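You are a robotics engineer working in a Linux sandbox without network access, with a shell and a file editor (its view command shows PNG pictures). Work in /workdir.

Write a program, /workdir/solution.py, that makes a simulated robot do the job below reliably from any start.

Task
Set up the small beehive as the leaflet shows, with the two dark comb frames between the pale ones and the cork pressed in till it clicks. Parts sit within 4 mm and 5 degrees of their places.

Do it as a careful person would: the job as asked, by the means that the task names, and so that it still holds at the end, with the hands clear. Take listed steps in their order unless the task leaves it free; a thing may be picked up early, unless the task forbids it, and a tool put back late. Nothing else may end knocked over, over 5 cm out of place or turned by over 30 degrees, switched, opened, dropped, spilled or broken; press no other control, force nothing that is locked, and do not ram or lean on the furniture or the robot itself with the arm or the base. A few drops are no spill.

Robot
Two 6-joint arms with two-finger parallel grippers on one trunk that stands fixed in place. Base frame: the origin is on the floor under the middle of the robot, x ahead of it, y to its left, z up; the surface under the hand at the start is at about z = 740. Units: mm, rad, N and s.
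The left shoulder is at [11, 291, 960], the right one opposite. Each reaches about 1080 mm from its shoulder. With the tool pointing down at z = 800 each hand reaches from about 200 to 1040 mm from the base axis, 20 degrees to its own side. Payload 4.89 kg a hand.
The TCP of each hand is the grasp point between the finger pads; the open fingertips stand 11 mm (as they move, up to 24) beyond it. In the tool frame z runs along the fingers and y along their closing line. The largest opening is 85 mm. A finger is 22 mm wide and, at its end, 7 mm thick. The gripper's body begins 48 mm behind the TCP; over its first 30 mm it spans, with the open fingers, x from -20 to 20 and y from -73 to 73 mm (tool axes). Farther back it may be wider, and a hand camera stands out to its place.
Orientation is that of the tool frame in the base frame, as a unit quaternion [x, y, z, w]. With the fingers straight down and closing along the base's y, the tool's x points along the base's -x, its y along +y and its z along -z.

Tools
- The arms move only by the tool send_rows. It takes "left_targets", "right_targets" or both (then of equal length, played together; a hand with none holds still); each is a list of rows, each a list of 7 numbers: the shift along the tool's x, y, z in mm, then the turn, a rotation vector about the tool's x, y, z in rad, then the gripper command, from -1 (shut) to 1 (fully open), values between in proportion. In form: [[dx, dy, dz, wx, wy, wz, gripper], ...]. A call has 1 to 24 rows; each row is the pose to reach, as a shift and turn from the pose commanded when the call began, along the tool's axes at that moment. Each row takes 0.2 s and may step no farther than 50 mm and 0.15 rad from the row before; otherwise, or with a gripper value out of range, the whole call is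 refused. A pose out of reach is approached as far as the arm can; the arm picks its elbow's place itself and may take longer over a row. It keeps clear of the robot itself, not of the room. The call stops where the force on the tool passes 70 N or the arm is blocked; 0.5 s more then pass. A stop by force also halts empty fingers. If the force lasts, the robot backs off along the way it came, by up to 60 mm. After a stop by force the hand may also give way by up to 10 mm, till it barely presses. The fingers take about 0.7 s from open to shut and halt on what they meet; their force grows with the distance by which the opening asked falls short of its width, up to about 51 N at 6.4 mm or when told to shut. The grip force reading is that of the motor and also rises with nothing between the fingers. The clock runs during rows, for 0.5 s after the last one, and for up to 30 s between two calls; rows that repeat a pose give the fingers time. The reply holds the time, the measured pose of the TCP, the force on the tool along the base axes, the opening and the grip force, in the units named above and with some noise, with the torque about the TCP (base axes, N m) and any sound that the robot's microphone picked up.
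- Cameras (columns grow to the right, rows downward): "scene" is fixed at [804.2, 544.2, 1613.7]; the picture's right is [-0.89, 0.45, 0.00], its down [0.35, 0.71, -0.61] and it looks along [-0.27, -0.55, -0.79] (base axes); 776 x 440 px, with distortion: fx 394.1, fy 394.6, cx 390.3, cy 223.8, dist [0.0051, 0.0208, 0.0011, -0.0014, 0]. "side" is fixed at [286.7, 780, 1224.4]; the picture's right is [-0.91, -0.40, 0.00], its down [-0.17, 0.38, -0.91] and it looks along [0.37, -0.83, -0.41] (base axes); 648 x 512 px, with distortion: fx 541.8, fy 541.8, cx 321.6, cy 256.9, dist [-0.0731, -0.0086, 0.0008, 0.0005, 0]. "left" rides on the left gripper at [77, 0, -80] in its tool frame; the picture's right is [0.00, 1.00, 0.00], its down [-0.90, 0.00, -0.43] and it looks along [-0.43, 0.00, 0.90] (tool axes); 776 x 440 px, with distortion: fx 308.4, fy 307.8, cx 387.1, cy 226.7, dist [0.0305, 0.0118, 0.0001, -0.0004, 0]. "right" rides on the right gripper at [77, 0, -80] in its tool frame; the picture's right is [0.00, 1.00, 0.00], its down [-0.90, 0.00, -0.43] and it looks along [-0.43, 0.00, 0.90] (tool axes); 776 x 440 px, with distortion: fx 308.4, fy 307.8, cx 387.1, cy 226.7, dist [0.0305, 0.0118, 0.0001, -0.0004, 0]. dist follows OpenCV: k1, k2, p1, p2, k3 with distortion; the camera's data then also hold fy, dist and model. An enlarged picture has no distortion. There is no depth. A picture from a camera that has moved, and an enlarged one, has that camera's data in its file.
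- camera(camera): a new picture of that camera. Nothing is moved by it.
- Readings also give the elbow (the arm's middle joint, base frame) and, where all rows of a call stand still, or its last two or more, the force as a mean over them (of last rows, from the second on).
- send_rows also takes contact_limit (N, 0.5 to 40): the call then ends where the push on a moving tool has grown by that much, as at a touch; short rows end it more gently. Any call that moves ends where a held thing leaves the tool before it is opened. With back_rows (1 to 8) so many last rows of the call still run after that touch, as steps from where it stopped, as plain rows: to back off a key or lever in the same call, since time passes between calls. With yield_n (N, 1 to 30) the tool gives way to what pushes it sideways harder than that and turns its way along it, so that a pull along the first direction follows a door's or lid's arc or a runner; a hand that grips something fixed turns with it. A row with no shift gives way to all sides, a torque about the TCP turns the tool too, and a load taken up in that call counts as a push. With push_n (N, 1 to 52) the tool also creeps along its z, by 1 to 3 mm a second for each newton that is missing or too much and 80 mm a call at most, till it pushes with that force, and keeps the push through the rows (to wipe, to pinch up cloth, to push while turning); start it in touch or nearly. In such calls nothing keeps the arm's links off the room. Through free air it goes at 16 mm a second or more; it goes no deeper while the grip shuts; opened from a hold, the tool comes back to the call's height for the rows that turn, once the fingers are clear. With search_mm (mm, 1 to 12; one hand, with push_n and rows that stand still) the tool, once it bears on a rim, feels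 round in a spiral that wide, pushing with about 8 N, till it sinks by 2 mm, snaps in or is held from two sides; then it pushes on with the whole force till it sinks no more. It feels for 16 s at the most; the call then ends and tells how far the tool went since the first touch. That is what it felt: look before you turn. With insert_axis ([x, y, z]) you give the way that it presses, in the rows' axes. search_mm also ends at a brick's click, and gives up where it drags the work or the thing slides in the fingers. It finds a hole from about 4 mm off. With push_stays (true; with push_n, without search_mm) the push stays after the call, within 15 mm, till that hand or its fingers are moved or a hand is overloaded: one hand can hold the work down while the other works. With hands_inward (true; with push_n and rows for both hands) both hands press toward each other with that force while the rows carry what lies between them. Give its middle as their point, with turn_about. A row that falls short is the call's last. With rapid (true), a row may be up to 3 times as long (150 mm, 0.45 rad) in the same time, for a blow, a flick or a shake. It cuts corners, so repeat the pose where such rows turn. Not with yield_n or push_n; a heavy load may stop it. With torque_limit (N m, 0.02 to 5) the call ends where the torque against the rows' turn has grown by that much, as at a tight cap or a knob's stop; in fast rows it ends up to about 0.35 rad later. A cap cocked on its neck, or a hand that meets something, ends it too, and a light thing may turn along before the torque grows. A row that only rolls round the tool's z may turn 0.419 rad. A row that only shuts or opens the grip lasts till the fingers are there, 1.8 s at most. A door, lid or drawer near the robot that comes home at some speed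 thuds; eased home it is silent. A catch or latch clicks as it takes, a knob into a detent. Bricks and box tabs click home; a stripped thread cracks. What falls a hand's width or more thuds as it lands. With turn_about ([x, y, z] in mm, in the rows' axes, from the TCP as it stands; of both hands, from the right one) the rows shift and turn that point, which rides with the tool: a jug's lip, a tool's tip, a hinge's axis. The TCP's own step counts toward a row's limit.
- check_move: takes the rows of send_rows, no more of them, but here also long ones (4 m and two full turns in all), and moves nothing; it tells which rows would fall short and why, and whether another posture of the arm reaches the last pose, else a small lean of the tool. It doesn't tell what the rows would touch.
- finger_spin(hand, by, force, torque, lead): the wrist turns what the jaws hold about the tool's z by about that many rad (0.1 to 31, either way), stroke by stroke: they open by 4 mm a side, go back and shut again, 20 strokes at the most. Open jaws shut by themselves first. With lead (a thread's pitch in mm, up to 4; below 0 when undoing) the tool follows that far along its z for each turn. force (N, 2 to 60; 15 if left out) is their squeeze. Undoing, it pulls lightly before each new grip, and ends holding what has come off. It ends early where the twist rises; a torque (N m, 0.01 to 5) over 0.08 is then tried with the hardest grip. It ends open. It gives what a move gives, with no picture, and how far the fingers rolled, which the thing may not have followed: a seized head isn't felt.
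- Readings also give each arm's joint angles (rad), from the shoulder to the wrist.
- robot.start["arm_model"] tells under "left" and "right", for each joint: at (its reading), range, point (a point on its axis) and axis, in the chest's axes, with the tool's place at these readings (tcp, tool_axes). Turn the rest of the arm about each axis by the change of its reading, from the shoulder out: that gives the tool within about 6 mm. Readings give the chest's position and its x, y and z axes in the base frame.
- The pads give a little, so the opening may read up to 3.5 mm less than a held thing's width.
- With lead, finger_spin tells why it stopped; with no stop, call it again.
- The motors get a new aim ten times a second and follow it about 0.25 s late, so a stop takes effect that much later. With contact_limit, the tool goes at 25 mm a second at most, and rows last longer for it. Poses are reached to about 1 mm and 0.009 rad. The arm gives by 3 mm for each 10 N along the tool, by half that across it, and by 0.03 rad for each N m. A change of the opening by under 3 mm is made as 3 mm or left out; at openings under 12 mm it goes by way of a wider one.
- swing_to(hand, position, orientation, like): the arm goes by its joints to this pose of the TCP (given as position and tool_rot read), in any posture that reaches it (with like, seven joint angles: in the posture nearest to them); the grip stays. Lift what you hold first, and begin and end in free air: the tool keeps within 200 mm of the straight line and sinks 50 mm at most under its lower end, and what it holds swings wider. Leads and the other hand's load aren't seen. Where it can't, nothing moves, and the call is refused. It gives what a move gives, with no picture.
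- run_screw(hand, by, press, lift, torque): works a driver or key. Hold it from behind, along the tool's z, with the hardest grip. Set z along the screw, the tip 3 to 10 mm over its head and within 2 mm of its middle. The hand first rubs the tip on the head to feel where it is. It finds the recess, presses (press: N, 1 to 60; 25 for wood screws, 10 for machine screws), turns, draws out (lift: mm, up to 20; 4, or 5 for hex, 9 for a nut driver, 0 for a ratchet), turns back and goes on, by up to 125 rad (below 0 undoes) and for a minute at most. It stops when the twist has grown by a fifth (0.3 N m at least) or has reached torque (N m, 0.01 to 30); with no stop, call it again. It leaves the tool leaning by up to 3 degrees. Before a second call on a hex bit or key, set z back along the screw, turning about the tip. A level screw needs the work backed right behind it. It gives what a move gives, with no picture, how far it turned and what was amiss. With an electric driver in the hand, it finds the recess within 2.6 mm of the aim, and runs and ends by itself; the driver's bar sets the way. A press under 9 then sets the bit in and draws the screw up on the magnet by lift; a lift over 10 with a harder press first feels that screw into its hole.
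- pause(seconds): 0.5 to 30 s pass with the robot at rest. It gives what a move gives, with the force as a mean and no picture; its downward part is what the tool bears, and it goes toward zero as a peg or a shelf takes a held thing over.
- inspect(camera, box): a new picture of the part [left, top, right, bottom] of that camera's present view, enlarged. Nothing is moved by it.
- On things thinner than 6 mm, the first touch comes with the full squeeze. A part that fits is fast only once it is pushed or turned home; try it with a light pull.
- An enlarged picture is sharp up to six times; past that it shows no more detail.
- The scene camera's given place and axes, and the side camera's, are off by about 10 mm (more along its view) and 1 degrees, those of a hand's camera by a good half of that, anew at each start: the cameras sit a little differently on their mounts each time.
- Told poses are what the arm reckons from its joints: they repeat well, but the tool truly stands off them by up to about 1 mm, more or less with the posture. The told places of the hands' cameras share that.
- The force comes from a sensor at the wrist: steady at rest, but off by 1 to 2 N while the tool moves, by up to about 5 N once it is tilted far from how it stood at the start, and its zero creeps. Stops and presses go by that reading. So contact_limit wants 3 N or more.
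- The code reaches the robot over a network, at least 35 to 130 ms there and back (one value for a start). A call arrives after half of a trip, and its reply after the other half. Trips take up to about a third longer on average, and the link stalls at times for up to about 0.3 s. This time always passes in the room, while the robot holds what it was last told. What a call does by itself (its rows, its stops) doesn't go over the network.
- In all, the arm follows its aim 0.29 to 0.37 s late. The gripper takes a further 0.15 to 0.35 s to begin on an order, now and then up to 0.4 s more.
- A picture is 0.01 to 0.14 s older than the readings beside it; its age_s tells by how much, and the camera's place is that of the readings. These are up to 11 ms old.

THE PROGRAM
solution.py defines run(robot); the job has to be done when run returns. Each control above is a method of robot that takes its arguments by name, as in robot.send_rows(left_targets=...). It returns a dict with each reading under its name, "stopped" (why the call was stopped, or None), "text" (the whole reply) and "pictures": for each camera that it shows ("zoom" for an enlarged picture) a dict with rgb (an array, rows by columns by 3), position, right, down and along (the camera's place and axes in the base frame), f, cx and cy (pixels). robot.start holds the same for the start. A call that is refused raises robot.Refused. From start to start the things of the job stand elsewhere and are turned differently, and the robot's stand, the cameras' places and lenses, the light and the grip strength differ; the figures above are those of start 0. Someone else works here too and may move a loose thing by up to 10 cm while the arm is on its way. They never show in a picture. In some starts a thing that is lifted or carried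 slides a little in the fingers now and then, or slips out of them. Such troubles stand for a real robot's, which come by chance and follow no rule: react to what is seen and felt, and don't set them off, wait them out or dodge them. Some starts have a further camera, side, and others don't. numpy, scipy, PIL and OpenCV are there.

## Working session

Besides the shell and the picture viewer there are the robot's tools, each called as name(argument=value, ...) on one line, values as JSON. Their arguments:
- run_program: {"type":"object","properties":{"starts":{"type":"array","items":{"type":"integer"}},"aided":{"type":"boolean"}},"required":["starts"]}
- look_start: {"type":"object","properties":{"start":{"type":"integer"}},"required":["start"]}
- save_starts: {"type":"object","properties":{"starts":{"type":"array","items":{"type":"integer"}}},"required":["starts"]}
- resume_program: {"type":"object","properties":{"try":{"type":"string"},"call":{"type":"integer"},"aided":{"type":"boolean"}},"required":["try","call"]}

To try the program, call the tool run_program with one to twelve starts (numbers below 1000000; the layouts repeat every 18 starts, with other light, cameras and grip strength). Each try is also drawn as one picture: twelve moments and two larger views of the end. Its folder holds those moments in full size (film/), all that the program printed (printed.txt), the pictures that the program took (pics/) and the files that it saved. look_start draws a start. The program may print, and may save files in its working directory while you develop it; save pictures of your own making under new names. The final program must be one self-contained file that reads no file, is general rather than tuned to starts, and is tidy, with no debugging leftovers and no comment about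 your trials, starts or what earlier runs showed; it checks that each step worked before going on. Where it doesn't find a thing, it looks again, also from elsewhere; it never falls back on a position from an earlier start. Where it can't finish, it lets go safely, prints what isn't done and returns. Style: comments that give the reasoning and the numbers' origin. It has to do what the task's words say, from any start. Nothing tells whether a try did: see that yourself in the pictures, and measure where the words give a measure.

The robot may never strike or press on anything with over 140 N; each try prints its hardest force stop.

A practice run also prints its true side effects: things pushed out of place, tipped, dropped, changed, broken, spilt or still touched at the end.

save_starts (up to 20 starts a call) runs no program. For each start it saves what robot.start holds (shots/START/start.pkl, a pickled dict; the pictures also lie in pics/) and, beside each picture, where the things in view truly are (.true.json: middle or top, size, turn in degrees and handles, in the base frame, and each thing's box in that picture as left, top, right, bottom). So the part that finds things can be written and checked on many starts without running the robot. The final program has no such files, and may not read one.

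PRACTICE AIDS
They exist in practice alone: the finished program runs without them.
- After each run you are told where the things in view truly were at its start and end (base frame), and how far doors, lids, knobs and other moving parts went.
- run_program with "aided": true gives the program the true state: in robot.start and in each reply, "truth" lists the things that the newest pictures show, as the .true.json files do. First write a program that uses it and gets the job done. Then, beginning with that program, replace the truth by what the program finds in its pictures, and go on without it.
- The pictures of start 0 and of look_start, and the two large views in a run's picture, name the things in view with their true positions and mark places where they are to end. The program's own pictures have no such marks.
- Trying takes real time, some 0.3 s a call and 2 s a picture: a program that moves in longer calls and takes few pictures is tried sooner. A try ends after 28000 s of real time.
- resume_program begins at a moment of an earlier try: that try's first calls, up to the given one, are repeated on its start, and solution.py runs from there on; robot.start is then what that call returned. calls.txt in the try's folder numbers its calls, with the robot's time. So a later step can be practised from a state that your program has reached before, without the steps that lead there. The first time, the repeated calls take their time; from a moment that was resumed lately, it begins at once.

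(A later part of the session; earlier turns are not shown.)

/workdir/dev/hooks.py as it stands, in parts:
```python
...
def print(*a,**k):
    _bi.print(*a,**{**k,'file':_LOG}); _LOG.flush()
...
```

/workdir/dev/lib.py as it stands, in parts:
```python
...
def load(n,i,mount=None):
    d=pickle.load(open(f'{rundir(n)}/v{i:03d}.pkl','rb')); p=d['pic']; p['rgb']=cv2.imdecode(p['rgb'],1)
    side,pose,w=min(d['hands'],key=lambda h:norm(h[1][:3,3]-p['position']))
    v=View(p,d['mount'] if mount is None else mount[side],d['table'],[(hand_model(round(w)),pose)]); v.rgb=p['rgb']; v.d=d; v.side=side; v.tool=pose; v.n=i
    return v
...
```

```bash
cd /workdir && sed -n 361,700p src/60_task.py; cat dev/hooks.py dev/drops.py
```

```text
            arm, press = best_of(self.pressings(part, part.pose, goal), f'the {part.name} is stuck')
            self.approach(arm, part, press)
            if not arm.feel(part.pose @ press.pose @ shift(z=8), careful=12, limit=4):
                raise Setback(f'the fingers do not meet the {part.name}')
            under = inv(arm.pose) @ part.pose
            line = Line(arm, arm.pose, goal @ inv(under))
            # With 5 N the pads take it along, and would slip before it could harm anything.
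            arm.send([line.at(share) for share in np.linspace(-0.2, 1.1, 20).clip(0, 1)], push_n=5)
            arm.send([arm.aim] * 4, push_n=1)
            part.pose, part.fallen = goal, False
            arm.back_off(STAND_OFF)
            if not self.refit(part, arm.look()):
                raise Setback(f'the {part.name} did not follow the fingers')
            part.astray = False

    def make_room(self, part):
        """Shift a part that stands in the way, and is still to be built in anyway."""
        for blocker in (self.roof, self.board, self.feeder):
            if (not blocker.done and blocker is not part and blocker.pose is not None
                    and norm(blocker.middle - part.middle) < blocker.model.radius + 150):
                clearing = self.clearing(part, blocker)
                if clearing:
                    self.shift_part(blocker, *clearing)
                    return

    def restage(self, part):
        """Set a part down anew, if the grips that get at it are no good for putting it in."""
        staging = None if self.plan(part) else self.staging(part)
        if staging:
            self.shift_part(part, *staging)

    def shift_part(self, part, arm, grip, pose):
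        self.take_up(part, arm, grip)
        part.home = pose
        self.put_back(arm)

    def fetch(self, part):
        plan = self.plan(part)
        for remedy in (self.haul, self.make_room, self.restage):
            if self.room(part, plan) < TIGHT:
                remedy(part)
                plan = self.plan(part)
        if plan is None:
            part.astray = True
            raise Setback(f'no arm can take the {part.name} as it lies')
        self.take_up(part, *plan)
        return plan[0]

    def take_up(self, part, arm, grip):
        if not part.fallen:
            part.home = part.pose
        self.close_in(arm, part, grip)
        taken = arm.grasp
        arm.move(self.lift(arm, arm.pose))
        if grip in part.first_grips:
            self.see_held(arm, arm.look())  # it may be too near the camera; the other hand looks too
            return
        self.check_held(arm, arm.look())
        # A grip that has lost half its depth might not last the way.
        if (arm.grasp @ inv(taken))[2, 3] > 9 and grip in part.grips and part.home is not None:
            self.put_back(arm)
            raise Setback(f'the {part.name} slid in the fingers')

    def free_spot(self, arm):
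        """The nearest pose at which the hand, pointing down, has its part on free table."""
        tool = upright(0, 0, 0, lean_and_yaw(arm.pose)[1])
        for pose in self.free_places(arm.held, [tool @ arm.grasp], 30):
            if self.rate(arm, [pose @ inv(arm.grasp)], arm.width + 8, [arm.held]) > -np.inf:
                return pose @ inv(arm.grasp)
        raise Setback(f'there is no room for the {arm.held.name}')

    def put_back(self, arm):
        """Set the held part down where it came from; failing that, on the table, where it may tip."""
        part = arm.held
        goal = self.free_spot(arm) if part.home is None else part.home @ inv(arm.grasp)
        part.home, anywhere = None, part.home is None
        self.go(arm, self.lift(arm, goal))
        arm.feel(shift(z=-4) @ goal, careful=12)
        if gap(arm.pose, goal)[0] > 5 and not anywhere:
            raise Setback(f'the {part.name} cannot be set down there')
        part.astray = anywhere
        arm.release()
        self.get_clear(arm)

    def hand_over(self, giver):
        part, taker = giver.held, giver.partner
        first = Grip(inv(giver.grasp), giver.used.width, 0, 0)
        grip, pose = best_of(self.passings(part, giver, first), f'the {part.name} cannot be passed on')
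        self.go(giver, pose @ inv(giver.grasp))
        if not self.see_held(giver, giver.look()):
            taker.opening = grip.opening
            self.go(taker, part.pose @ grip.pose @ shift(z=-STAND_OFF), alone=False)
            self.see_held(giver, taker.look())
        self.close_in(taker, part, grip)
        giver.held, part.home = None, None
        giver.grip(giver.used.width + 12)
        giver.back_off(STAND_OFF)
        return taker

    def see_held(self, arm, view):
        """Measure how the part sits in the fingers, where it may have swung round; tells whether
        it was seen."""
        part, freedom = arm.held, IN_HAND.copy()
        if arm.used in part.first_grips:
            freedom[3:] = 0.1  # narrow edges don't settle it
        elif part in self.frames:
            freedom[3:5] = 0.002  # it hangs balanced, and its bar alone hardly shows a swing
        elif part is self.board:
            freedom[5] = 0.1  # its collar is round
        pads = arm.pose @ shift(z=fingertips(arm.width) - 8)
        before = inv(pads) @ part.pose
        seen = self.refit(part, view, freedom, arm.pose, reaches=(6, 10))
        # So near the camera, a slide of 5 mm is already beyond a fit's reach.
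        changes = [] if seen and seen.quality > 0.92 else [shift(x=x) for x in both_ways(6, 12, 18)]
        changes += [] if seen else [turn(y=swing * DEG) for swing in range(-90, 91, 10)]
        fits = [Fit([view], part.model, pads @ change @ before, np.maximum(freedom, IN_HAND), arm.pose,
                    self.others(part)) for change in changes]
        quality, support = (seen.quality, seen.support) if seen else (0, 19)
        # Points that are found speak for a fit; those that are missed, and a long slide, against it.
        options = [(fit.support - 2 * fit.missed - gap(pads, fit.pose @ inv(before))[0] / 2, fit.pose)
                   for fit in fits if fit.quality > max(0.6, quality + 0.06) and fit.support > support]
        if options:
            part.pose, = best_of(options, '')
        arm.grasp = inv(arm.pose) @ part.pose
        return bool(seen or options)

    def check_held(self, arm, view):
        if not self.see_held(arm, view):
            arm.held.astray, arm.held.home = True, None
            raise Setback(f'the {arm.held.name} does not sit in the fingers as it did')

    # Building in

    def goal(self, arm, height, nudge=(0, 0)):
        """The tool's pose that holds its part this high over the seat."""
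        return self.box.pose @ shift(*nudge, height) @ arm.held.seat @ inv(arm.grasp)

    def height(self, part):
        return (inv(self.box.pose @ part.seat) @ part.pose)[2, 3]

    def bring(self, arm):
        """Carry the part to the box, and make sure that this stands where it did."""
        part = arm.held
        part.seat, = best_of([self.putting(part, arm, arm.used)], f'the {part.name} cannot be put in')
        options = []
        for glance in GLANCES:
            aside = self.box.pose @ shift(*glance) @ part.entry @ part.seat
            pose = aside @ inv(arm.grasp)
            options.append((self.rate(arm, [pose], arm.width) - norm(glance) / 200
                            + 3 * self.box_sight(arm, part, aside, arm.used), pose))
        self.go(arm, *best_of(options, f'the {arm.side} arm does not reach the box'))
        view = arm.look()
        self.check_held(arm, view)
        self.see_box(view)
        self.go(arm, self.box.pose @ part.entry @ part.seat @ inv(arm.grasp))

    def line_up(self, arm, height, nudge):
        """Hold the part over its seat; part and box are measured in the same picture, so
        the errors of the camera's and the arm's place drop out."""
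        for _ in range(3):
            arm.move(self.goal(arm, height, nudge))
            view = arm.look()
            self.check_held(arm, view)
            self.see_box(view, ())
            off, askew = gap(arm.held.pose, self.goal(arm, height, nudge) @ arm.grasp)
            if off < 2 and askew < 1 * DEG:
                return

    def lower(self, arm, check, below):
        """Take the part from one height down to the next, or, if that is 0, onto its seat."""
        part = arm.held
        for nudge in NUDGES:
            self.line_up(arm, check, nudge)
            # It is aimed 4 mm under the seat, so that the touch tells when it is there.
            lowest = max(below or -4, self.least_height(part, self.goal(arm, 0), arm.width))
            touched = arm.feel(self.goal(arm, lowest, nudge), careful=12)
            if part is self.cork and self.height(part) > 10:
                # It bears on the collar, whose hole leaves it less play than the arm's steps.
                arm.send([arm.aim] * 3, push_n=10, search_mm=3)
            # A frame's height is known to 4 mm only; within 9 mm it is well into its notches.
            if not touched or self.height(part) < max(lowest + 2.5, 9 if part in self.frames else 2.5):
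                return
        raise Setback(f'the {part.name} catches {self.height(part):.0f} mm above its seat')

    def press_cork(self, arm):
        """Press on the cork with shut fingers, harder step by step, until it clicks."""
        arm.back_off(25)
        arm.grip(0)
        arm.feel(arm.pose @ shift(z=18))
        # Such fits take up to 45 N; 52 N is the most that a call may ask.
        for force in (15, 28, 40, 52, 52):
            self.cork.done = 'snap' in arm.heard or 'click' in arm.heard
            if self.cork.done:
                break
            arm.send([arm.aim] * 6, push_n=force)
        # The arm gives under the push, and has to unbend before it moves on.
        arm.send([arm.aim] * 8, push_n=1)

    def put_in(self, arm):
        part = arm.held
        self.bring(arm)
        arm.heard = ''
        for check, below in zip(part.checks, (*part.checks[1:], 0)):
            self.lower(arm, check, below)
        arm.release()
        part.astray = True
        if part is self.cork:
            self.press_cork(arm)
        arm.back_off(STAND_OFF)
        self.check_seated(arm, part)
        if not part.done:
            raise Setback(f'the {part.name} is not home')

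    def check_seated(self, arm, part):
        """See whether a part is home. Two pictures, 80 mm apart, tell its height as well."""
        views = [arm.look()]
        sides = [arm.pose @ shift(y=side) for side in (-80, 80)]
        self.go(arm, max(sides, key=lambda pose: self.rate(arm, [pose], arm.width)))
        views.append(arm.look())
        for view in views:
            self.see_box(view, [6])
        seat, freedom = self.box.pose @ part.seat, NEARBY * [2, 2, 2, 1, 1, 1]
        fit = Fit(views, part.usual_model, seat, freedom, None, self.others(part), 4)
        # The task allows 4 mm; a part that has caught on an edge is 8 mm off or more.
        # The cork looks home before it is, so only its click counts.
        if part is not self.cork and fit.quality > 0.45 and fit.support > 20:
            points = np.vstack([edges.points for edges in fit.edges])
            offsets = norm(place(fit.pose, points) - place(seat, points), axis=1)
            part.done = np.percentile(offsets, 90) < 4
            print('   SEATED', part.name, round(fit.quality, 2), fit.support, round(np.percentile(offsets, 90), 1))
        if part.done:
            part.model, part.astray, part.fallen = part.usual_model, False, False
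            self.follow_box()

    # Setbacks

    def get_clear(self, arm):
        """Draw an empty hand back, and lift the hand and what it holds over all things."""
        if not arm.held:
            arm.grip(arm.width + 4)
            if self.clearance(arm, arm.pose, arm.width) < 30:
                arm.back_off(STAND_OFF)
        points = place(arm.pose, hand_points(round(arm.width)))
        if arm.held:
            points = np.vstack([points, place(arm.held.pose, arm.held.surface)])
        lift = TABLE_Z + RIM_Z + 30 - points[:, 2].min()
        if lift > 0:
            arm.move(shift(z=lift) @ arm.pose)

    def find_again(self, thing):
        """Look for a thing that was moved or has fallen: near its last place, then all over."""
        last, views = thing.pose, []
        near = [] if last is None else self.circle(shift(*thing.middle[:2], TABLE_Z + RIM_Z))
        thing.pose = None
        try:
            for count, view in enumerate(chain(near, self.look_around(self.arms)), 1):
                views = views[-5:] + [view]
                if thing is self.box:
                    found = self.locate(thing, [view])
                else:
                    guesses = [pose for pose in (last, thing.home) if pose is not None]
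                    found = count % 3 == 0 and self.locate_anyhow(thing, views, guesses)
                if found:
                    thing.astray = False
                    return
            raise Setback(f'the {thing.name} is not to be found')
        finally:
            thing.pose = last if thing.pose is None else thing.pose

    def recover(self, part):
        """Get the hands clear, and find out how things stand now."""
        for arm in sorted(self.arms, key=lambda arm: arm.held is not None):
            self.get_clear(arm)
        holder = self.holder()
        # Taking a part anew also clears up any doubt as to how it sits in the fingers.
        if holder and (part.home is not None or part.astray or self.box.astray or holder.held is not part):
            self.put_back(holder)
        if self.box.astray:
            for built_in in self.parts:
                built_in.pose = None if built_in.done else built_in.pose
            self.find_again(self.box)
            self.follow_box()
        # What slips out just over its seat may well have dropped into it; what doesn't go in
        # may be blocked by another part.
        if part.seat is not None and norm((part.pose - self.box.pose @ part.seat)[:2, 3]) < 30:
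            spot = levelled(self.box.pose @ part.seat) @ shift(z=RIM_Z - 50)
            for arm, _ in islice(self.hover(spot, ALONG_X), 1):
                self.check_seated(arm, part)
        for thing in self.missing():
            if thing.astray or (thing is part and part.pose is None):
                self.find_again(thing)

    def holder(self):
        return next((arm for arm in self.arms if arm.held), None)

    def missing(self):
        return [part for part in self.parts if not part.done]

    def build_in(self, part, again):
        if again or part.pose is None or part.astray or self.holder():
            self.recover(part)
        if not part.done:
            arm = self.holder() or self.fetch(part)
            self.put_in(self.hand_over(arm) if arm.used in part.first_grips else arm)

    def leave(self):
        """Put down what is still held, and take both hands away."""
        for arm in sorted(self.arms, key=lambda arm: arm.held is not None):
            self.get_clear(arm)
            if arm.held:
                self.put_back(arm)
        for arm in self.arms:
            self.park(arm)


def persist(step):
    """Try a step, which is told whether this is a renewed try; tells whether it worked at last."""
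    for attempt in range(ATTEMPTS):
        try:
            step(attempt > 0)
            return True
        except Setback as trouble:
            print(f'Setback: {trouble}.')
    return False


def run(robot):
    job = Job(robot)
    if persist(lambda again: job.survey()):
        for part in job.parts:
            if not persist(lambda again: job.build_in(part, again)):
                break
    persist(lambda again: job.leave())
    names = ', '.join(part.name for part in job.missing())
    print(f'Not built in: {names}.' if names else 'The hive is set up.')

# ===== DEV HOOKS =====
import time as _t, pickle as _p, os as _os, base64 as _b64, zlib as _z
np.set_printoptions(precision=2,suppress=True,linewidth=200)
class DEV: n=0; truth={}; views=[]; t=0; calls=0; job=None; quiet=False; t0=_t.time()
import builtins as _bi, sys as _sys
_LOG=open('log.txt','w') if _os.path.basename(_os.getcwd())!='workdir' else _sys.stdout
def print(*a,**k):
    _bi.print(*a,**{**k,'file':_LOG}); _LOG.flush()
def _ps(T):
    w=rotvec(T@turn(z=-heading(T)))/DEG
    return f'({T[0,3]:.1f},{T[1,3]:.1f},{T[2,3]:.1f} h{heading(T)/DEG:.1f} t{w[0]:.1f},{w[1]:.1f})'
def _flush():
    for v in DEV.views:
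        im=v.rgb.copy()
        for f,m in v.fits[-3:] if len(v.fits)<8 else [a for a in v.fits if a[0].quality>GOOD_FIT and a[0].cover>.45]:
            idx,_=m.visible(place(inv(f.pose),v.eye))
            for u in v.project(place(f.pose,m.points[idx])):
                if abs(u).max()<5000: cv2.circle(im,(int(round(u[0])),int(round(u[1]))),0,(255,0,255),-1)
            for e in f.edges:
                if e.view is v:
                    for u,r in zip(e.pixels,e.misfit(f.pose)): cv2.circle(im,(int(round(u[0])),int(round(u[1]))),1,(0,255,0) if abs(r)<1.2 else (255,0,0),-1)
        if len(v.fits)!=v.drawn: cv2.imwrite(f'v{v.n:03d}.jpg',im[...,::-1],[1,88]); v.drawn=len(v.fits)
    for v in DEV.views[:-12]: v.fits=[]; v.rgb=None
    DEV.views=DEV.views[-12:]
_vi=View.__init__
def _vinit(self,picture,mount,table,near=()):
    _vi(self,picture,mount,table,near); self.rgb=picture['rgb']; self.n=DEV.n; DEV.n+=1; self.fits=[]; self.drawn=-1
    _flush(); DEV.views.append(self)
    J=DEV.job
    _p.dump(dict(pic={k:(cv2.imencode('.png',x)[1] if k=='rgb' else x) for k,x in picture.items()},mount=mount,table=table,
        hands=[(a.side,a.pose,a.width) for a in J.arms],poses={t.name:t.pose for t in J.things},truth=list(DEV.truth.get('now',[])),call=DEV.calls),open(f'v{self.n:03d}.pkl','wb'))
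View.__init__=_vinit
_fi=Fit.__init__
def _finit(self,views,model,guess,*a,**k):
    _fi(self,views,model,guess,*a,**k)
    for v in views:
        if v.rgb is not None: v.fits=v.fits[-30:]+[(self,model)]
    if not DEV.quiet:
        name=([n for n,m in globals().items() if m is model]+['FALLEN'])[0]; d=gap(guess,self.pose)
        print(f'     v{views[-1].n} {name} q{self.quality:.2f} n{self.support} c{self.cover:.2f} moved {d[0]:.1f}mm {d[1]/DEG:.1f}deg {_ps(self.pose)}')
Fit.__init__=_finit
def _wrap(cls,name,after=None,quiet=False,show=True):
    if not hasattr(cls,name): return
    f=getattr(cls,name)
    def g(self,*a,**k):
        if show: print(f'[{DEV.calls} t{DEV.t:.0f}] {name}',*[getattr(x,'name',getattr(x,'side',_ps(x) if getattr(x,'shape',0)==(4,4) else f'v{x.n}' if isinstance(x,View) else np.round(x,1) if isinstance(x,(float,int,tuple)) and not isinstance(x,bool) and not(isinstance(x,tuple) and x and not np.isscalar(x[0])) else '')) for x in a])
        q=DEV.quiet; DEV.quiet=q or quiet
        try: r=f(self,*a,**k)
        finally: DEV.quiet=q
        if after: after(self,r,*a)
        return r
    setattr(cls,name,g)
def _found(self,r,thing,view,*a):
    if r: print(f'     search {thing.name} v{view.n} q{r.quality:.2f} n{r.support} c{r.cover:.2f} {_ps(r.pose)} mid {place(r.pose,thing.model.middle)}')
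_wrap(Scene,'search',_found,True,False)
_wrap(Scene,'locate',lambda s,r,t,*a:print('  locate',t.name,r,r and t.middle),show=False)
_wrap(Scene,'calibrate',lambda s,r,arm,*a:print('   mount',arm.mount[:3,3],rotvec(arm.mount)/DEG,'box',_ps(s.box.pose)))
def _held(s,r,arm,*a):
    print('     grasp',arm.grasp[:3,3],'axis tilt',arm.grasp[:2,2]/DEG,'width',arm.width,end='')
    p=arm.held
    if p.seat is not None:
        e=inv(s.box.pose@p.seat)@p.pose; print('  vs seat',e[:3,3],rotvec(e)/DEG,end='')
    print()
_wrap(Job,'see_held',_held,show=False)
for _n in 'fetch close_in put_in bring line_up hand_over press_cork recover find_again check_seated lower find_rack put_back locate_anyhow make_room haul restage approach shift_part'.split(): _wrap(Job,_n)
_wrap(Scene,'go')
_wrap(Job,'lower',lambda s,r,arm,*a:print('   lowered',arm.held.name,round(s.height(arm.held),1)),show=False)
_wrap(Job,'read_rack',quiet=True)
_wrap(Job,'plan',lambda s,r,p:print('   plan',p.name,r and (r[0].side,'plain' if r[1] in p.grips else 'odd' if r[1] in p.odd_grips else 'first',_ps(r[1].pose),r[1].width,r[1].opening,round(r[1].drawback,2),'lean',round(np.arccos(-(p.pose@r[1].pose)[2,2].clip(-1,1))/DEG),'room',round(s.room(p,r),1))),show=False)
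_fa=fit_anyhow
def fit_anyhow(views,model,known,table,guesses=()):
    q=DEV.quiet; DEV.quiet=True
    try: f,amiss=_fa(views,model,known,table,guesses)
    finally: DEV.quiet=q
    for v in views: v.fits=[(f,model)] if v.rgb is not None else []; v.drawn=-1
    if f:
        mid=place(f.pose,model.middle); tr=min(DEV.truth.get('now',[]),key=lambda t:norm(t['centre']-mid),default=None)
        print('   ANYHOW',[v.n for v in views],f'q{f.quality:.2f} c{f.cover:.2f} a{amiss:.1f}',mid.round(),'tilt',round(np.arccos(f.pose[2,2].clip(-1,1))/DEG),tr and (tr['name'],(mid-tr['centre']).round(1),tr.get('tilt')))
    return f,amiss
class _Spy:
    def __init__(s,r): s._r=r; s.start=r.start; s.Refused=r.Refused
    def __getattr__(s,name):
        f=getattr(s._r,name)
        def g(**k):
            DEV.calls+=1
            r=f(**k)
            if 'truth' in r: DEV.truth['now']=r['truth']
            if 'time' in r: DEV.t=r['time']
            side='left' if 'left_targets' in k else 'right'
            snd=[l for l in r['text'].split('\n') if 'sound' in l.lower() or 'hear' in l.lower()]
            if name=='send_rows' and (r['stopped'] or snd or len(k)>1):
                print(f'     #{DEV.calls}',side,{a:b for a,b in k.items() if 'targets' not in a},'rows',len(k[side+'_targets']),'asked',np.array(k[side+'_targets'][-1][:3]),'at',r[side+'_position'],'F',r[side+'_ft_force'],'T',r[side+'_ft_torque'],'w',r[side+'_gripper_width'],'STOP' if r['stopped'] else '',r['stopped'] or '',snd or '')
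            return r
        return g
def _state(J):
    return dict(table=J.table and J.table.corners,fallen=[t.name for t in J.things if t.model is not t.usual_model],things={t.name:{k:v for k,v in vars(t).items() if k in('pose','seat','done','home','fallen','astray')} for t in J.things},
      arms=[dict(opening=a.opening,mount=a.mount,table=a.table,held=a.held and a.held.name,grasp=a.grasp,held_width=a.held_width,used=(a.held.grips+a.held.odd_grips+list(a.held.first_grips)).index(a.used) if a.held and a.used else None) for a in J.arms])
def _save(J):
    _p.dump(_state(J),open(f'state{DEV.calls:03d}.pkl','wb'))
_ji=Job.__init__
def _jinit(self,robot):
    _ji(self,robot); DEV.job=self
Job.__init__=_jinit
def _load(J,S):
    J.table=Solid(S['table']) if S.get('table') is not None else block((330,1100),700,2000)
    for t in J.things: t.model=t.fallen_model if t.name in S.get('fallen',()) else t.usual_model
    for t in J.things: vars(t).update(S['things'][t.name])
    for a,d in zip(J.arms,S['arms']):
        vars(a).update(d); a.held=next((t for t in J.things if t.name==d['held']),None)
        a.used=(a.held.grips+a.held.odd_grips+list(a.held.first_grips))[d['used']] if a.held else None
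for _n in ('fetch','put_in','hand_over'):
    if hasattr(Job,_n):
        def _mk(f):
            def g(self,*a,**k): _save(self); return f(self,*a,**k)
            return g
        setattr(Job,_n,_mk(getattr(Job,_n)))
_run=run
_wrap(Arm,'take',lambda s,r,*a:print('   taken, width',s.width),show=False)
def go_on(job):
    for part in job.parts:
        if not part.done and not persist(lambda again: job.build_in(part, again)): break
    persist(lambda again: job.leave()); print('MISSING',[p.name for p in job.parts if not p.done])
def run(robot):
    try: (dev_run if 'dev_run' in globals() else _run)(_Spy(robot))
    except Exception:
        import traceback; traceback.print_exc(file=_LOG); _bi.print('CRASH',repr(_sys.exc_info()[1]))
    _flush(); _LOG.flush(); _bi.print('END calls',DEV.calls,'pics',DEV.n,'sim',DEV.t,'real',round(_t.time()-DEV.t0),'cpu',round(_t.process_time()),'missing',[p.name for p in DEV.job.parts if not p.done])
class DROP: left=None; rng=None
_mv=Arm.move
def _move(self,end,wound=False):
    if self.held and DROP.left is not None and not self.partner.held and self.held is DROP.part:
        d=gap(self.aim,end)[0]
        if d>DROP.left:
            line=Line(self,self.aim,end,wound); n=min(22,int(line.rows)+2); k=max(1,int(n*DROP.left/d)); back=inv(self.aim)
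            ps=[line.at(min(1,(i+1)/max(n,line.rows))) for i in range(min(n,k+2))]
            rows=[[float(v) for v in (*(back@p)[:3,3],*rotvec(back@p),-1 if i<k else 2*(self.width+16)/85-1)] for i,p in enumerate(ps)]
            rows+=[rows[-1][:6]+[2*(self.width+16)/85-1]]*2
            r=self.robot.send_rows(**{self.side+'_targets':rows[:24]}); self.read(r); self.aim=self.pose
            self.held.pose=self.pose@self.grasp; p=self.held; self.held=None; p.astray=True; DROP.left=None; self.opening=self.width
            raise Setback(f'TEST DROP {p.name} at {p.middle.round()}')
        DROP.left-=d
    _mv(self,end,wound)
Arm.move=_move

ATTEMPTS=4
def dev_run(robot):
    J=Job(robot); persist(lambda a:J.survey())
    rng=np.random.default_rng(int(abs(J.box.pose[0,3]*10)))
    J.parts=[J.parts[k] for k in WHICH]
    for part in list(J.parts):
        if part is J.cork and not J.board.done or part.pose is None: J.parts.remove(part); continue
        far=norm((part.middle-J.box.middle)[:2])
        DROP.part,DROP.left=part,(rng.uniform(45,130) if rng.random()<0.35 else 130+rng.uniform(0.1,1.0)*far)
        if not persist(lambda again: J.build_in(part,again)) or not part.done:
            print('FAILED',part.name); _bi.print('FAILED',part.name)
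            DROP.left=None; persist(lambda a:J.leave()); J.parts.remove(part)
        DROP.left=None
    persist(lambda a:J.leave())
```

```bash
cd /workdir && cat dev/lib.py dev/ed.py dev/resume.sh dev/log.sh dev/sum.sh dev/vm.py; ls runs | tail -20; cat > /tmp/a.py <<'E'
import pickle,glob,numpy as np
np.set_printoptions(precision=0,suppress=True,linewidth=200)
for d in sorted(glob.glob('runs/0[23][0-9]_start*')):
    s=sorted(glob.glob(d+'/state*.pkl'))
    if not s: continue
    S=pickle.load(open(s[0],'rb'))
    t=S.get('table')
    if t is None: continue
    t=t[t[:,2]==0][:,:2]
    far=t[t[:,0]>t[:,0].max()-70]
    print(d[5:],'near',t[:,0].min().round(),'far',' '.join(f'({x:.0f},{y:.0f})' for x,y in far[np.argsort(far[:,1])])[:130])
E
python3 /tmp/a.py | tail -32
```

```text
import sys,pickle,json,time,glob
sys.path.insert(0,'/workdir/dev')
for f in sorted(glob.glob('/workdir/src/*.py')): exec(compile(open(f).read(),f,'exec'))
from mont import mont
np.set_printoptions(precision=2,suppress=True,linewidth=200)
def overlay(v,rgb,items=(),fits=(),near=False):
    im=rgb.copy()
    for m,T in items:
        idx,_=m.visible(place(inv(T),v.eye))
        for u in v.project(place(T,m.points[idx])):
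            if abs(u).max()<5000: cv2.circle(im,(int(round(u[0])),int(round(u[1]))),1,(255,0,255),-1)
    if near:
        for m,T in v.near:
            for s in m.solids:
                P=place(T,s.corners)
                if ((P-v.eye)@v.pose[:3,2]).min()>5: cv2.polylines(im,[cv2.convexHull(v.project(P).astype(np.int32))],True,(0,255,255),1)
    for f in fits:
        for e in f.edges:
            if e.view is v:
                for u,r in zip(e.pixels,e.misfit(f.pose)): cv2.circle(im,(int(round(u[0])),int(round(u[1]))),1,(0,255,0) if abs(r)<1.2 else (255,0,0),-1)
    return im
PAL={'blue':(0,0,255),'red':(255,0,0),'green':(0,255,0),'yellow':(255,255,0),'wood':(230,170,110),'brown':(120,50,0),'white':(255,255,255)}
def labels(v):
    im=np.zeros(v.lab.shape,np.uint8)+60
    for c,p in PAL.items(): im[v.mask(c)>0]=p
    return im
def truth(s):
    T={}
    for c in ['scene','side','left','right']:
        for t in json.load(open(f'/workdir/shots/{s}/pics/000_{c}.true.json'))['things']: T[(t['name'],tuple(t['centre']))]=t
    return list(T.values())
def shot(s,h):
    st=pickle.load(open(f'/workdir/shots/{s}/start.pkl','rb'))
    p=dict(st['pictures'][h]); K=np.array([[p['f'],0,p['cx']],[0,p['fy'],p['cy']],[0,0,1]]); K2=K.copy(); K2[1,1]=p['f']
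    p['rgb']=cv2.undistort(p['rgb'],K,np.array(p['dist']),None,K2)
    T=shift(*st[h+'_position']); T[:3,:3]=Rotation.from_quat(st[h+'_tool_rot']).as_matrix()
    return View(p,np.eye(4),table_colour(p['rgb']),[(hand_model(85),T)]),p['rgb']
def rundir(n):
    a,*b=str(n).split(':'); return glob.glob(f'/workdir/runs/{int(a):03d}_start'+(b[0] if b else '*'))[0]
def load(n,i,mount=None):
    d=pickle.load(open(f'{rundir(n)}/v{i:03d}.pkl','rb')); p=d['pic']; p['rgb']=cv2.imdecode(p['rgb'],1)
    side,pose,w=min(d['hands'],key=lambda h:norm(h[1][:3,3]-p['position']))
    v=View(p,d['mount'] if mount is None else mount[side],d['table'],[(hand_model(round(w)),pose)]); v.rgb=p['rgb']; v.d=d; v.side=side; v.tool=pose; v.n=i
    return v
def ps(T):
    w=rotvec(T@turn(z=-heading(T)))/DEG
    return f'({T[0,3]:.1f},{T[1,3]:.1f},{T[2,3]:.1f} h{heading(T)/DEG:.1f} t{w[0]:.1f},{w[1]:.1f})'
class FakeRobot:
    start=pickle.load(open('/workdir/shots/0/start.pkl','rb'))
def zoom(v,model,pose,box,k=4,pts=True):
    l,t,r,b=box; im=cv2.resize(v.rgb[t:b,l:r],None,fx=k,fy=k,interpolation=cv2.INTER_CUBIC)
    im=(255*(im/255.)**0.7).astype(np.uint8)
    if pts:
        idx,_=model.visible(place(inv(pose),v.eye))
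        for u in v.project(place(pose,model.points[idx])):
            if abs(u).max()<5000: cv2.circle(im,(int(round((u[0]-l+.5)*k-.5)),int(round((u[1]-t+.5)*k-.5))),1,(255,0,255),-1)
    return im
def save(im,name='a'): cv2.imwrite(f'/workdir/pics/{name}.png',im[...,::-1])
def job_at(r,call,view=None):
    S=pickle.load(open(f'{rundir(r)}/state{call:03d}.pkl','rb')); J=Job(FakeRobot)
    for t in J.things: vars(t).update(S['things'][t.name]); t.model=t.fallen_model if t.name in S.get('fallen',()) else t.usual_model
    J.table=Solid(S['table']) if S.get('table') is not None else table_top([load(r,i) for i in range(10)])
    for a,d in zip(J.arms,S['arms']):
        vars(a).update(d); a.held=next((t for t in J.things if t.name==d['held']),None)
        a.used=(a.held.grips+a.held.odd_grips+list(a.held.first_grips))[d['used']] if a.held else None
        v=load(r,0); a.view=v; a.camera=inv(v.tool)@v.told; a.pose=a.aim=J.lookout(a,PARKING)
        if a.held: a.pose=a.aim=a.held.pose@inv(a.grasp); a.width=a.held_width
    return J
def sub(p,a,b):
    p='/workdir/src/'+p if '/' not in p else p
    s=open(p).read(); assert s.count(a)==1,(p,s.count(a),a); open(p,'w').write(s.replace(a,b,1))
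def between(p,a,b,new):
    p='/workdir/src/'+p if '/' not in p else p
    s=open(p).read(); assert s.count(a)==1,(p,s.count(a),a); i=s.index(a); j=s.index(b,i+1) if b else len(s); open(p,'w').write(s[:i]+new+s[j:])
#!/bin/bash
# usage: resume.sh RUN:START CALL [body]  -> builds solution.py that goes on from that state
cd /workdir
python3 - "$@" <<'P'
import sys,glob,base64,pickle,zlib
r,s=sys.argv[1].split(':'); d=glob.glob(f'/workdir/runs/{int(r):03d}_start{s}')[0]
b=base64.b64encode(zlib.compress(open(f'{d}/state{int(sys.argv[2]):03d}.pkl','rb').read())).decode()
body=sys.argv[3] if len(sys.argv)>3 else 'go_on(J)'
open('/workdir/dev/_res.py','w').write(f'''
def dev_run(robot):
    robot.start={{'chest position':[0,0,960],'chest axes':np.eye(3),**robot.start}}
    robot.start['pictures']={{s:{{'rgb':np.zeros((440,776,3))}} for s in ('left','right')}}
    DEV.calls={int(sys.argv[2])}
    J=Job(robot); _load(J,_p.loads(_z.decompress(_b64.b64decode('{b}')))); [a.look() for a in J.arms]
    {body}
''')
print(d.split('/')[-1])
P
dev/build.sh dev/_res.py
#!/bin/bash
# log.sh RUN:START -> compact log
d=$(ls -d /workdir/runs/$(printf %03d ${1%%:*})_start${1##*:}); grep -v "^  File\|^    [a-z~^].*[(^]\|Traceback\|^    [ ~^]*$\|^     search\|  locate" $d/log.txt | sed 's/the force on the tool changed by as much.*/touch/; s/; the commanded pose.*//; s/contact_limit/cl/' | cut -c1-${2:-190}
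#!/bin/bash
for d in /workdir/runs/$(printf %03d $1)_start${2:-*}; do echo "== $(basename $d)"; grep -h "^Setback\|ANYHOW\|FAILED\|Error\|plan .*\(odd\|first',\|None\)\|SEATED" $d/log.txt | grep -v "${3:-zzzz}" | sed 's/np.float64//g; s/array//g' | cut -c1-${W:-170}; done
import sys,cv2,glob
sys.path.insert(0,'/workdir/dev')
from mont import mont
ims=[];lab=[]
for a in sys.argv[1:]:
    if ':' in a:
        r,s=a.split(':'); d=glob.glob(f'/workdir/runs/{int(r):03d}_start{s or "*"}')[0]; tag=s
    else: ims.append(cv2.imread(f'{d}/v{int(a):03d}.jpg')[...,::-1]); lab.append(f'{tag}:{a}')
mont(ims,'/workdir/pics/a.png',labels=lab)
027_start102
028_start104
028_start105
028_start106
028_start107
029_start2
029_start3
029_start4
029_start6
030_start2
031_start2
032_start2
033_start108
033_start109
033_start110
033_start111
034_start10
034_start11
034_start16
034_start7
020_start31 near 424.0 far (1100,-639) (1108,-496) (1115,-309) (1111,577) (1101,595)
020_start33 near 329.0 far (1007,-646) (1009,-642) (1011,-638) (1013,-553) (1019,-167) (1014,622) (1012,626)
020_start34 near 423.0 far (1073,-681) (1109,-569) (1112,-252) (1113,-92) (1105,578) (1103,592)
020_start35 near 320.0 far (1011,-612) (1010,-282) (1009,423) (1009,576) (1008,590)
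022_start1 near 372.0 far (1012,-622) (1062,-592) (1062,-289) (1060,580) (1056,589)
022_start15 near 325.0 far (1010,-639) (1012,-635) (1016,-165) (1010,582) (1009,630) (1007,635)
022_start5 near 372.0 far (1054,-647) (1061,-588) (1061,-276) (1060,502) (1060,557) (1059,582) (1057,587) (1055,592)
025_start100 near 321.0 far (1007,-635) (1009,-631) (1010,-535) (1012,-294) (1012,577) (1011,604) (1010,617) (1006,625)
025_start101 near 323.0 far (944,-742) (971,-741) (1004,-730) (1010,-721) (1011,527) (1011,542)
025_start102 near 371.0 far (1023,-686) (1051,-681) (1056,-670) (1061,-594) (1074,539) (1061,590) (1056,590)
025_start103 near 421.0 far (1066,-643) (1109,-580) (1114,-271) (1111,589) (1076,593)
026_start102 near 371.0 far (1023,-686) (1051,-681) (1056,-670) (1061,-594) (1074,539) (1061,590) (1056,590)
027_start102 near 371.0 far (1023,-686) (1051,-681) (1056,-670) (1061,-594) (1074,539) (1061,590) (1056,590)
028_start104 near 424.0 far (1088,-637) (1096,-626) (1109,-597) (1116,-254) (1111,585) (1106,594) (1089,629) (1085,638)
028_start105 near 326.0 far (1006,-637) (1008,-633) (1010,-559) (1011,-545) (1016,-157) (1011,629)
028_start106 near 420.0 far (1068,-682) (1080,-679) (1092,-677) (1118,-574) (1115,-113) (1110,578) (1105,587) (1103,592)
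028_start107 near 322.0 far (964,-664) (1004,-648) (1011,-589) (1012,-306) (1011,510) (1011,526) (1010,541) (1010,557) (1009,586) (1007,591)
029_start2 near 471.0 far (1114,-592) (1148,-582) (1150,-432) (1150,-29) (1150,114) (1148,567) (1146,581) (1085,646)
029_start3 near 321.0 far (1007,-628) (1007,-615) (1010,-521) (1013,-25) (1011,624) (1009,628)
029_start4 near 471.0 far (1106,-643) (1091,-643) (1109,-639) (1116,-626) (1128,-603) (1150,-484) (1150,-107) (1150,-3) (1149,508) (1143,530) (1089,633)
029_start6 near 373.0 far (1058,-629) (1060,-625) (1061,-558) (1062,-533) (1067,-98) (1059,633) (1057,638) (1055,642) (1018,642)
030_start2 near 471.0 far (1114,-592) (1148,-582) (1150,-432) (1150,-29) (1150,114) (1148,567) (1146,581) (1085,646)
031_start2 near 471.0 far (1114,-592) (1148,-582) (1150,-432) (1150,-29) (1150,114) (1148,567) (1146,581) (1085,646)
032_start2 near 471.0 far (1114,-592) (1148,-582) (1150,-432) (1150,-29) (1150,114) (1148,567) (1146,581) (1085,646)
033_start108 near 372.0 far (1020,-734) (1047,-733) (1059,-726) (1062,-629) (1064,-535) (1065,-454) (1062,493) (1062,520) (1061,536) (1059,541)
033_start109 near 370.0 far (1013,-635) (1058,-583) (1061,-578) (1061,-310) (1058,506) (1057,574) (1056,589) (1021,593)
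033_start110 near 468.0 far (1109,-593) (1145,-582) (1150,-338) (1150,-140) (1150,78) (1137,546) (1135,551) (1087,628)
033_start111 near 321.0 far (1001,-638) (1007,-638) (1008,-634) (1010,-535) (1010,-519) (1013,-136) (1013,628)
034_start10 near 321.0 far (977,-633) (1008,-633) (1010,-629) (1012,-531) (1012,-305) (1009,600) (1009,613) (1008,639) (993,639)
034_start11 near 322.0 far (951,-737) (1013,-734) (1016,-222) (1010,485) (1010,502) (1009,534) (994,545) (1005,545)
034_start16 near 420.0 far (1071,-689) (1082,-686) (1094,-683) (1105,-511) (1113,-232) (1108,592)
034_start7 near 325.0 far (1005,-629) (1007,-624) (1008,-620) (1010,-525) (1013,-210) (1014,-152) (1009,618) (1007,623) (1005,627)
```

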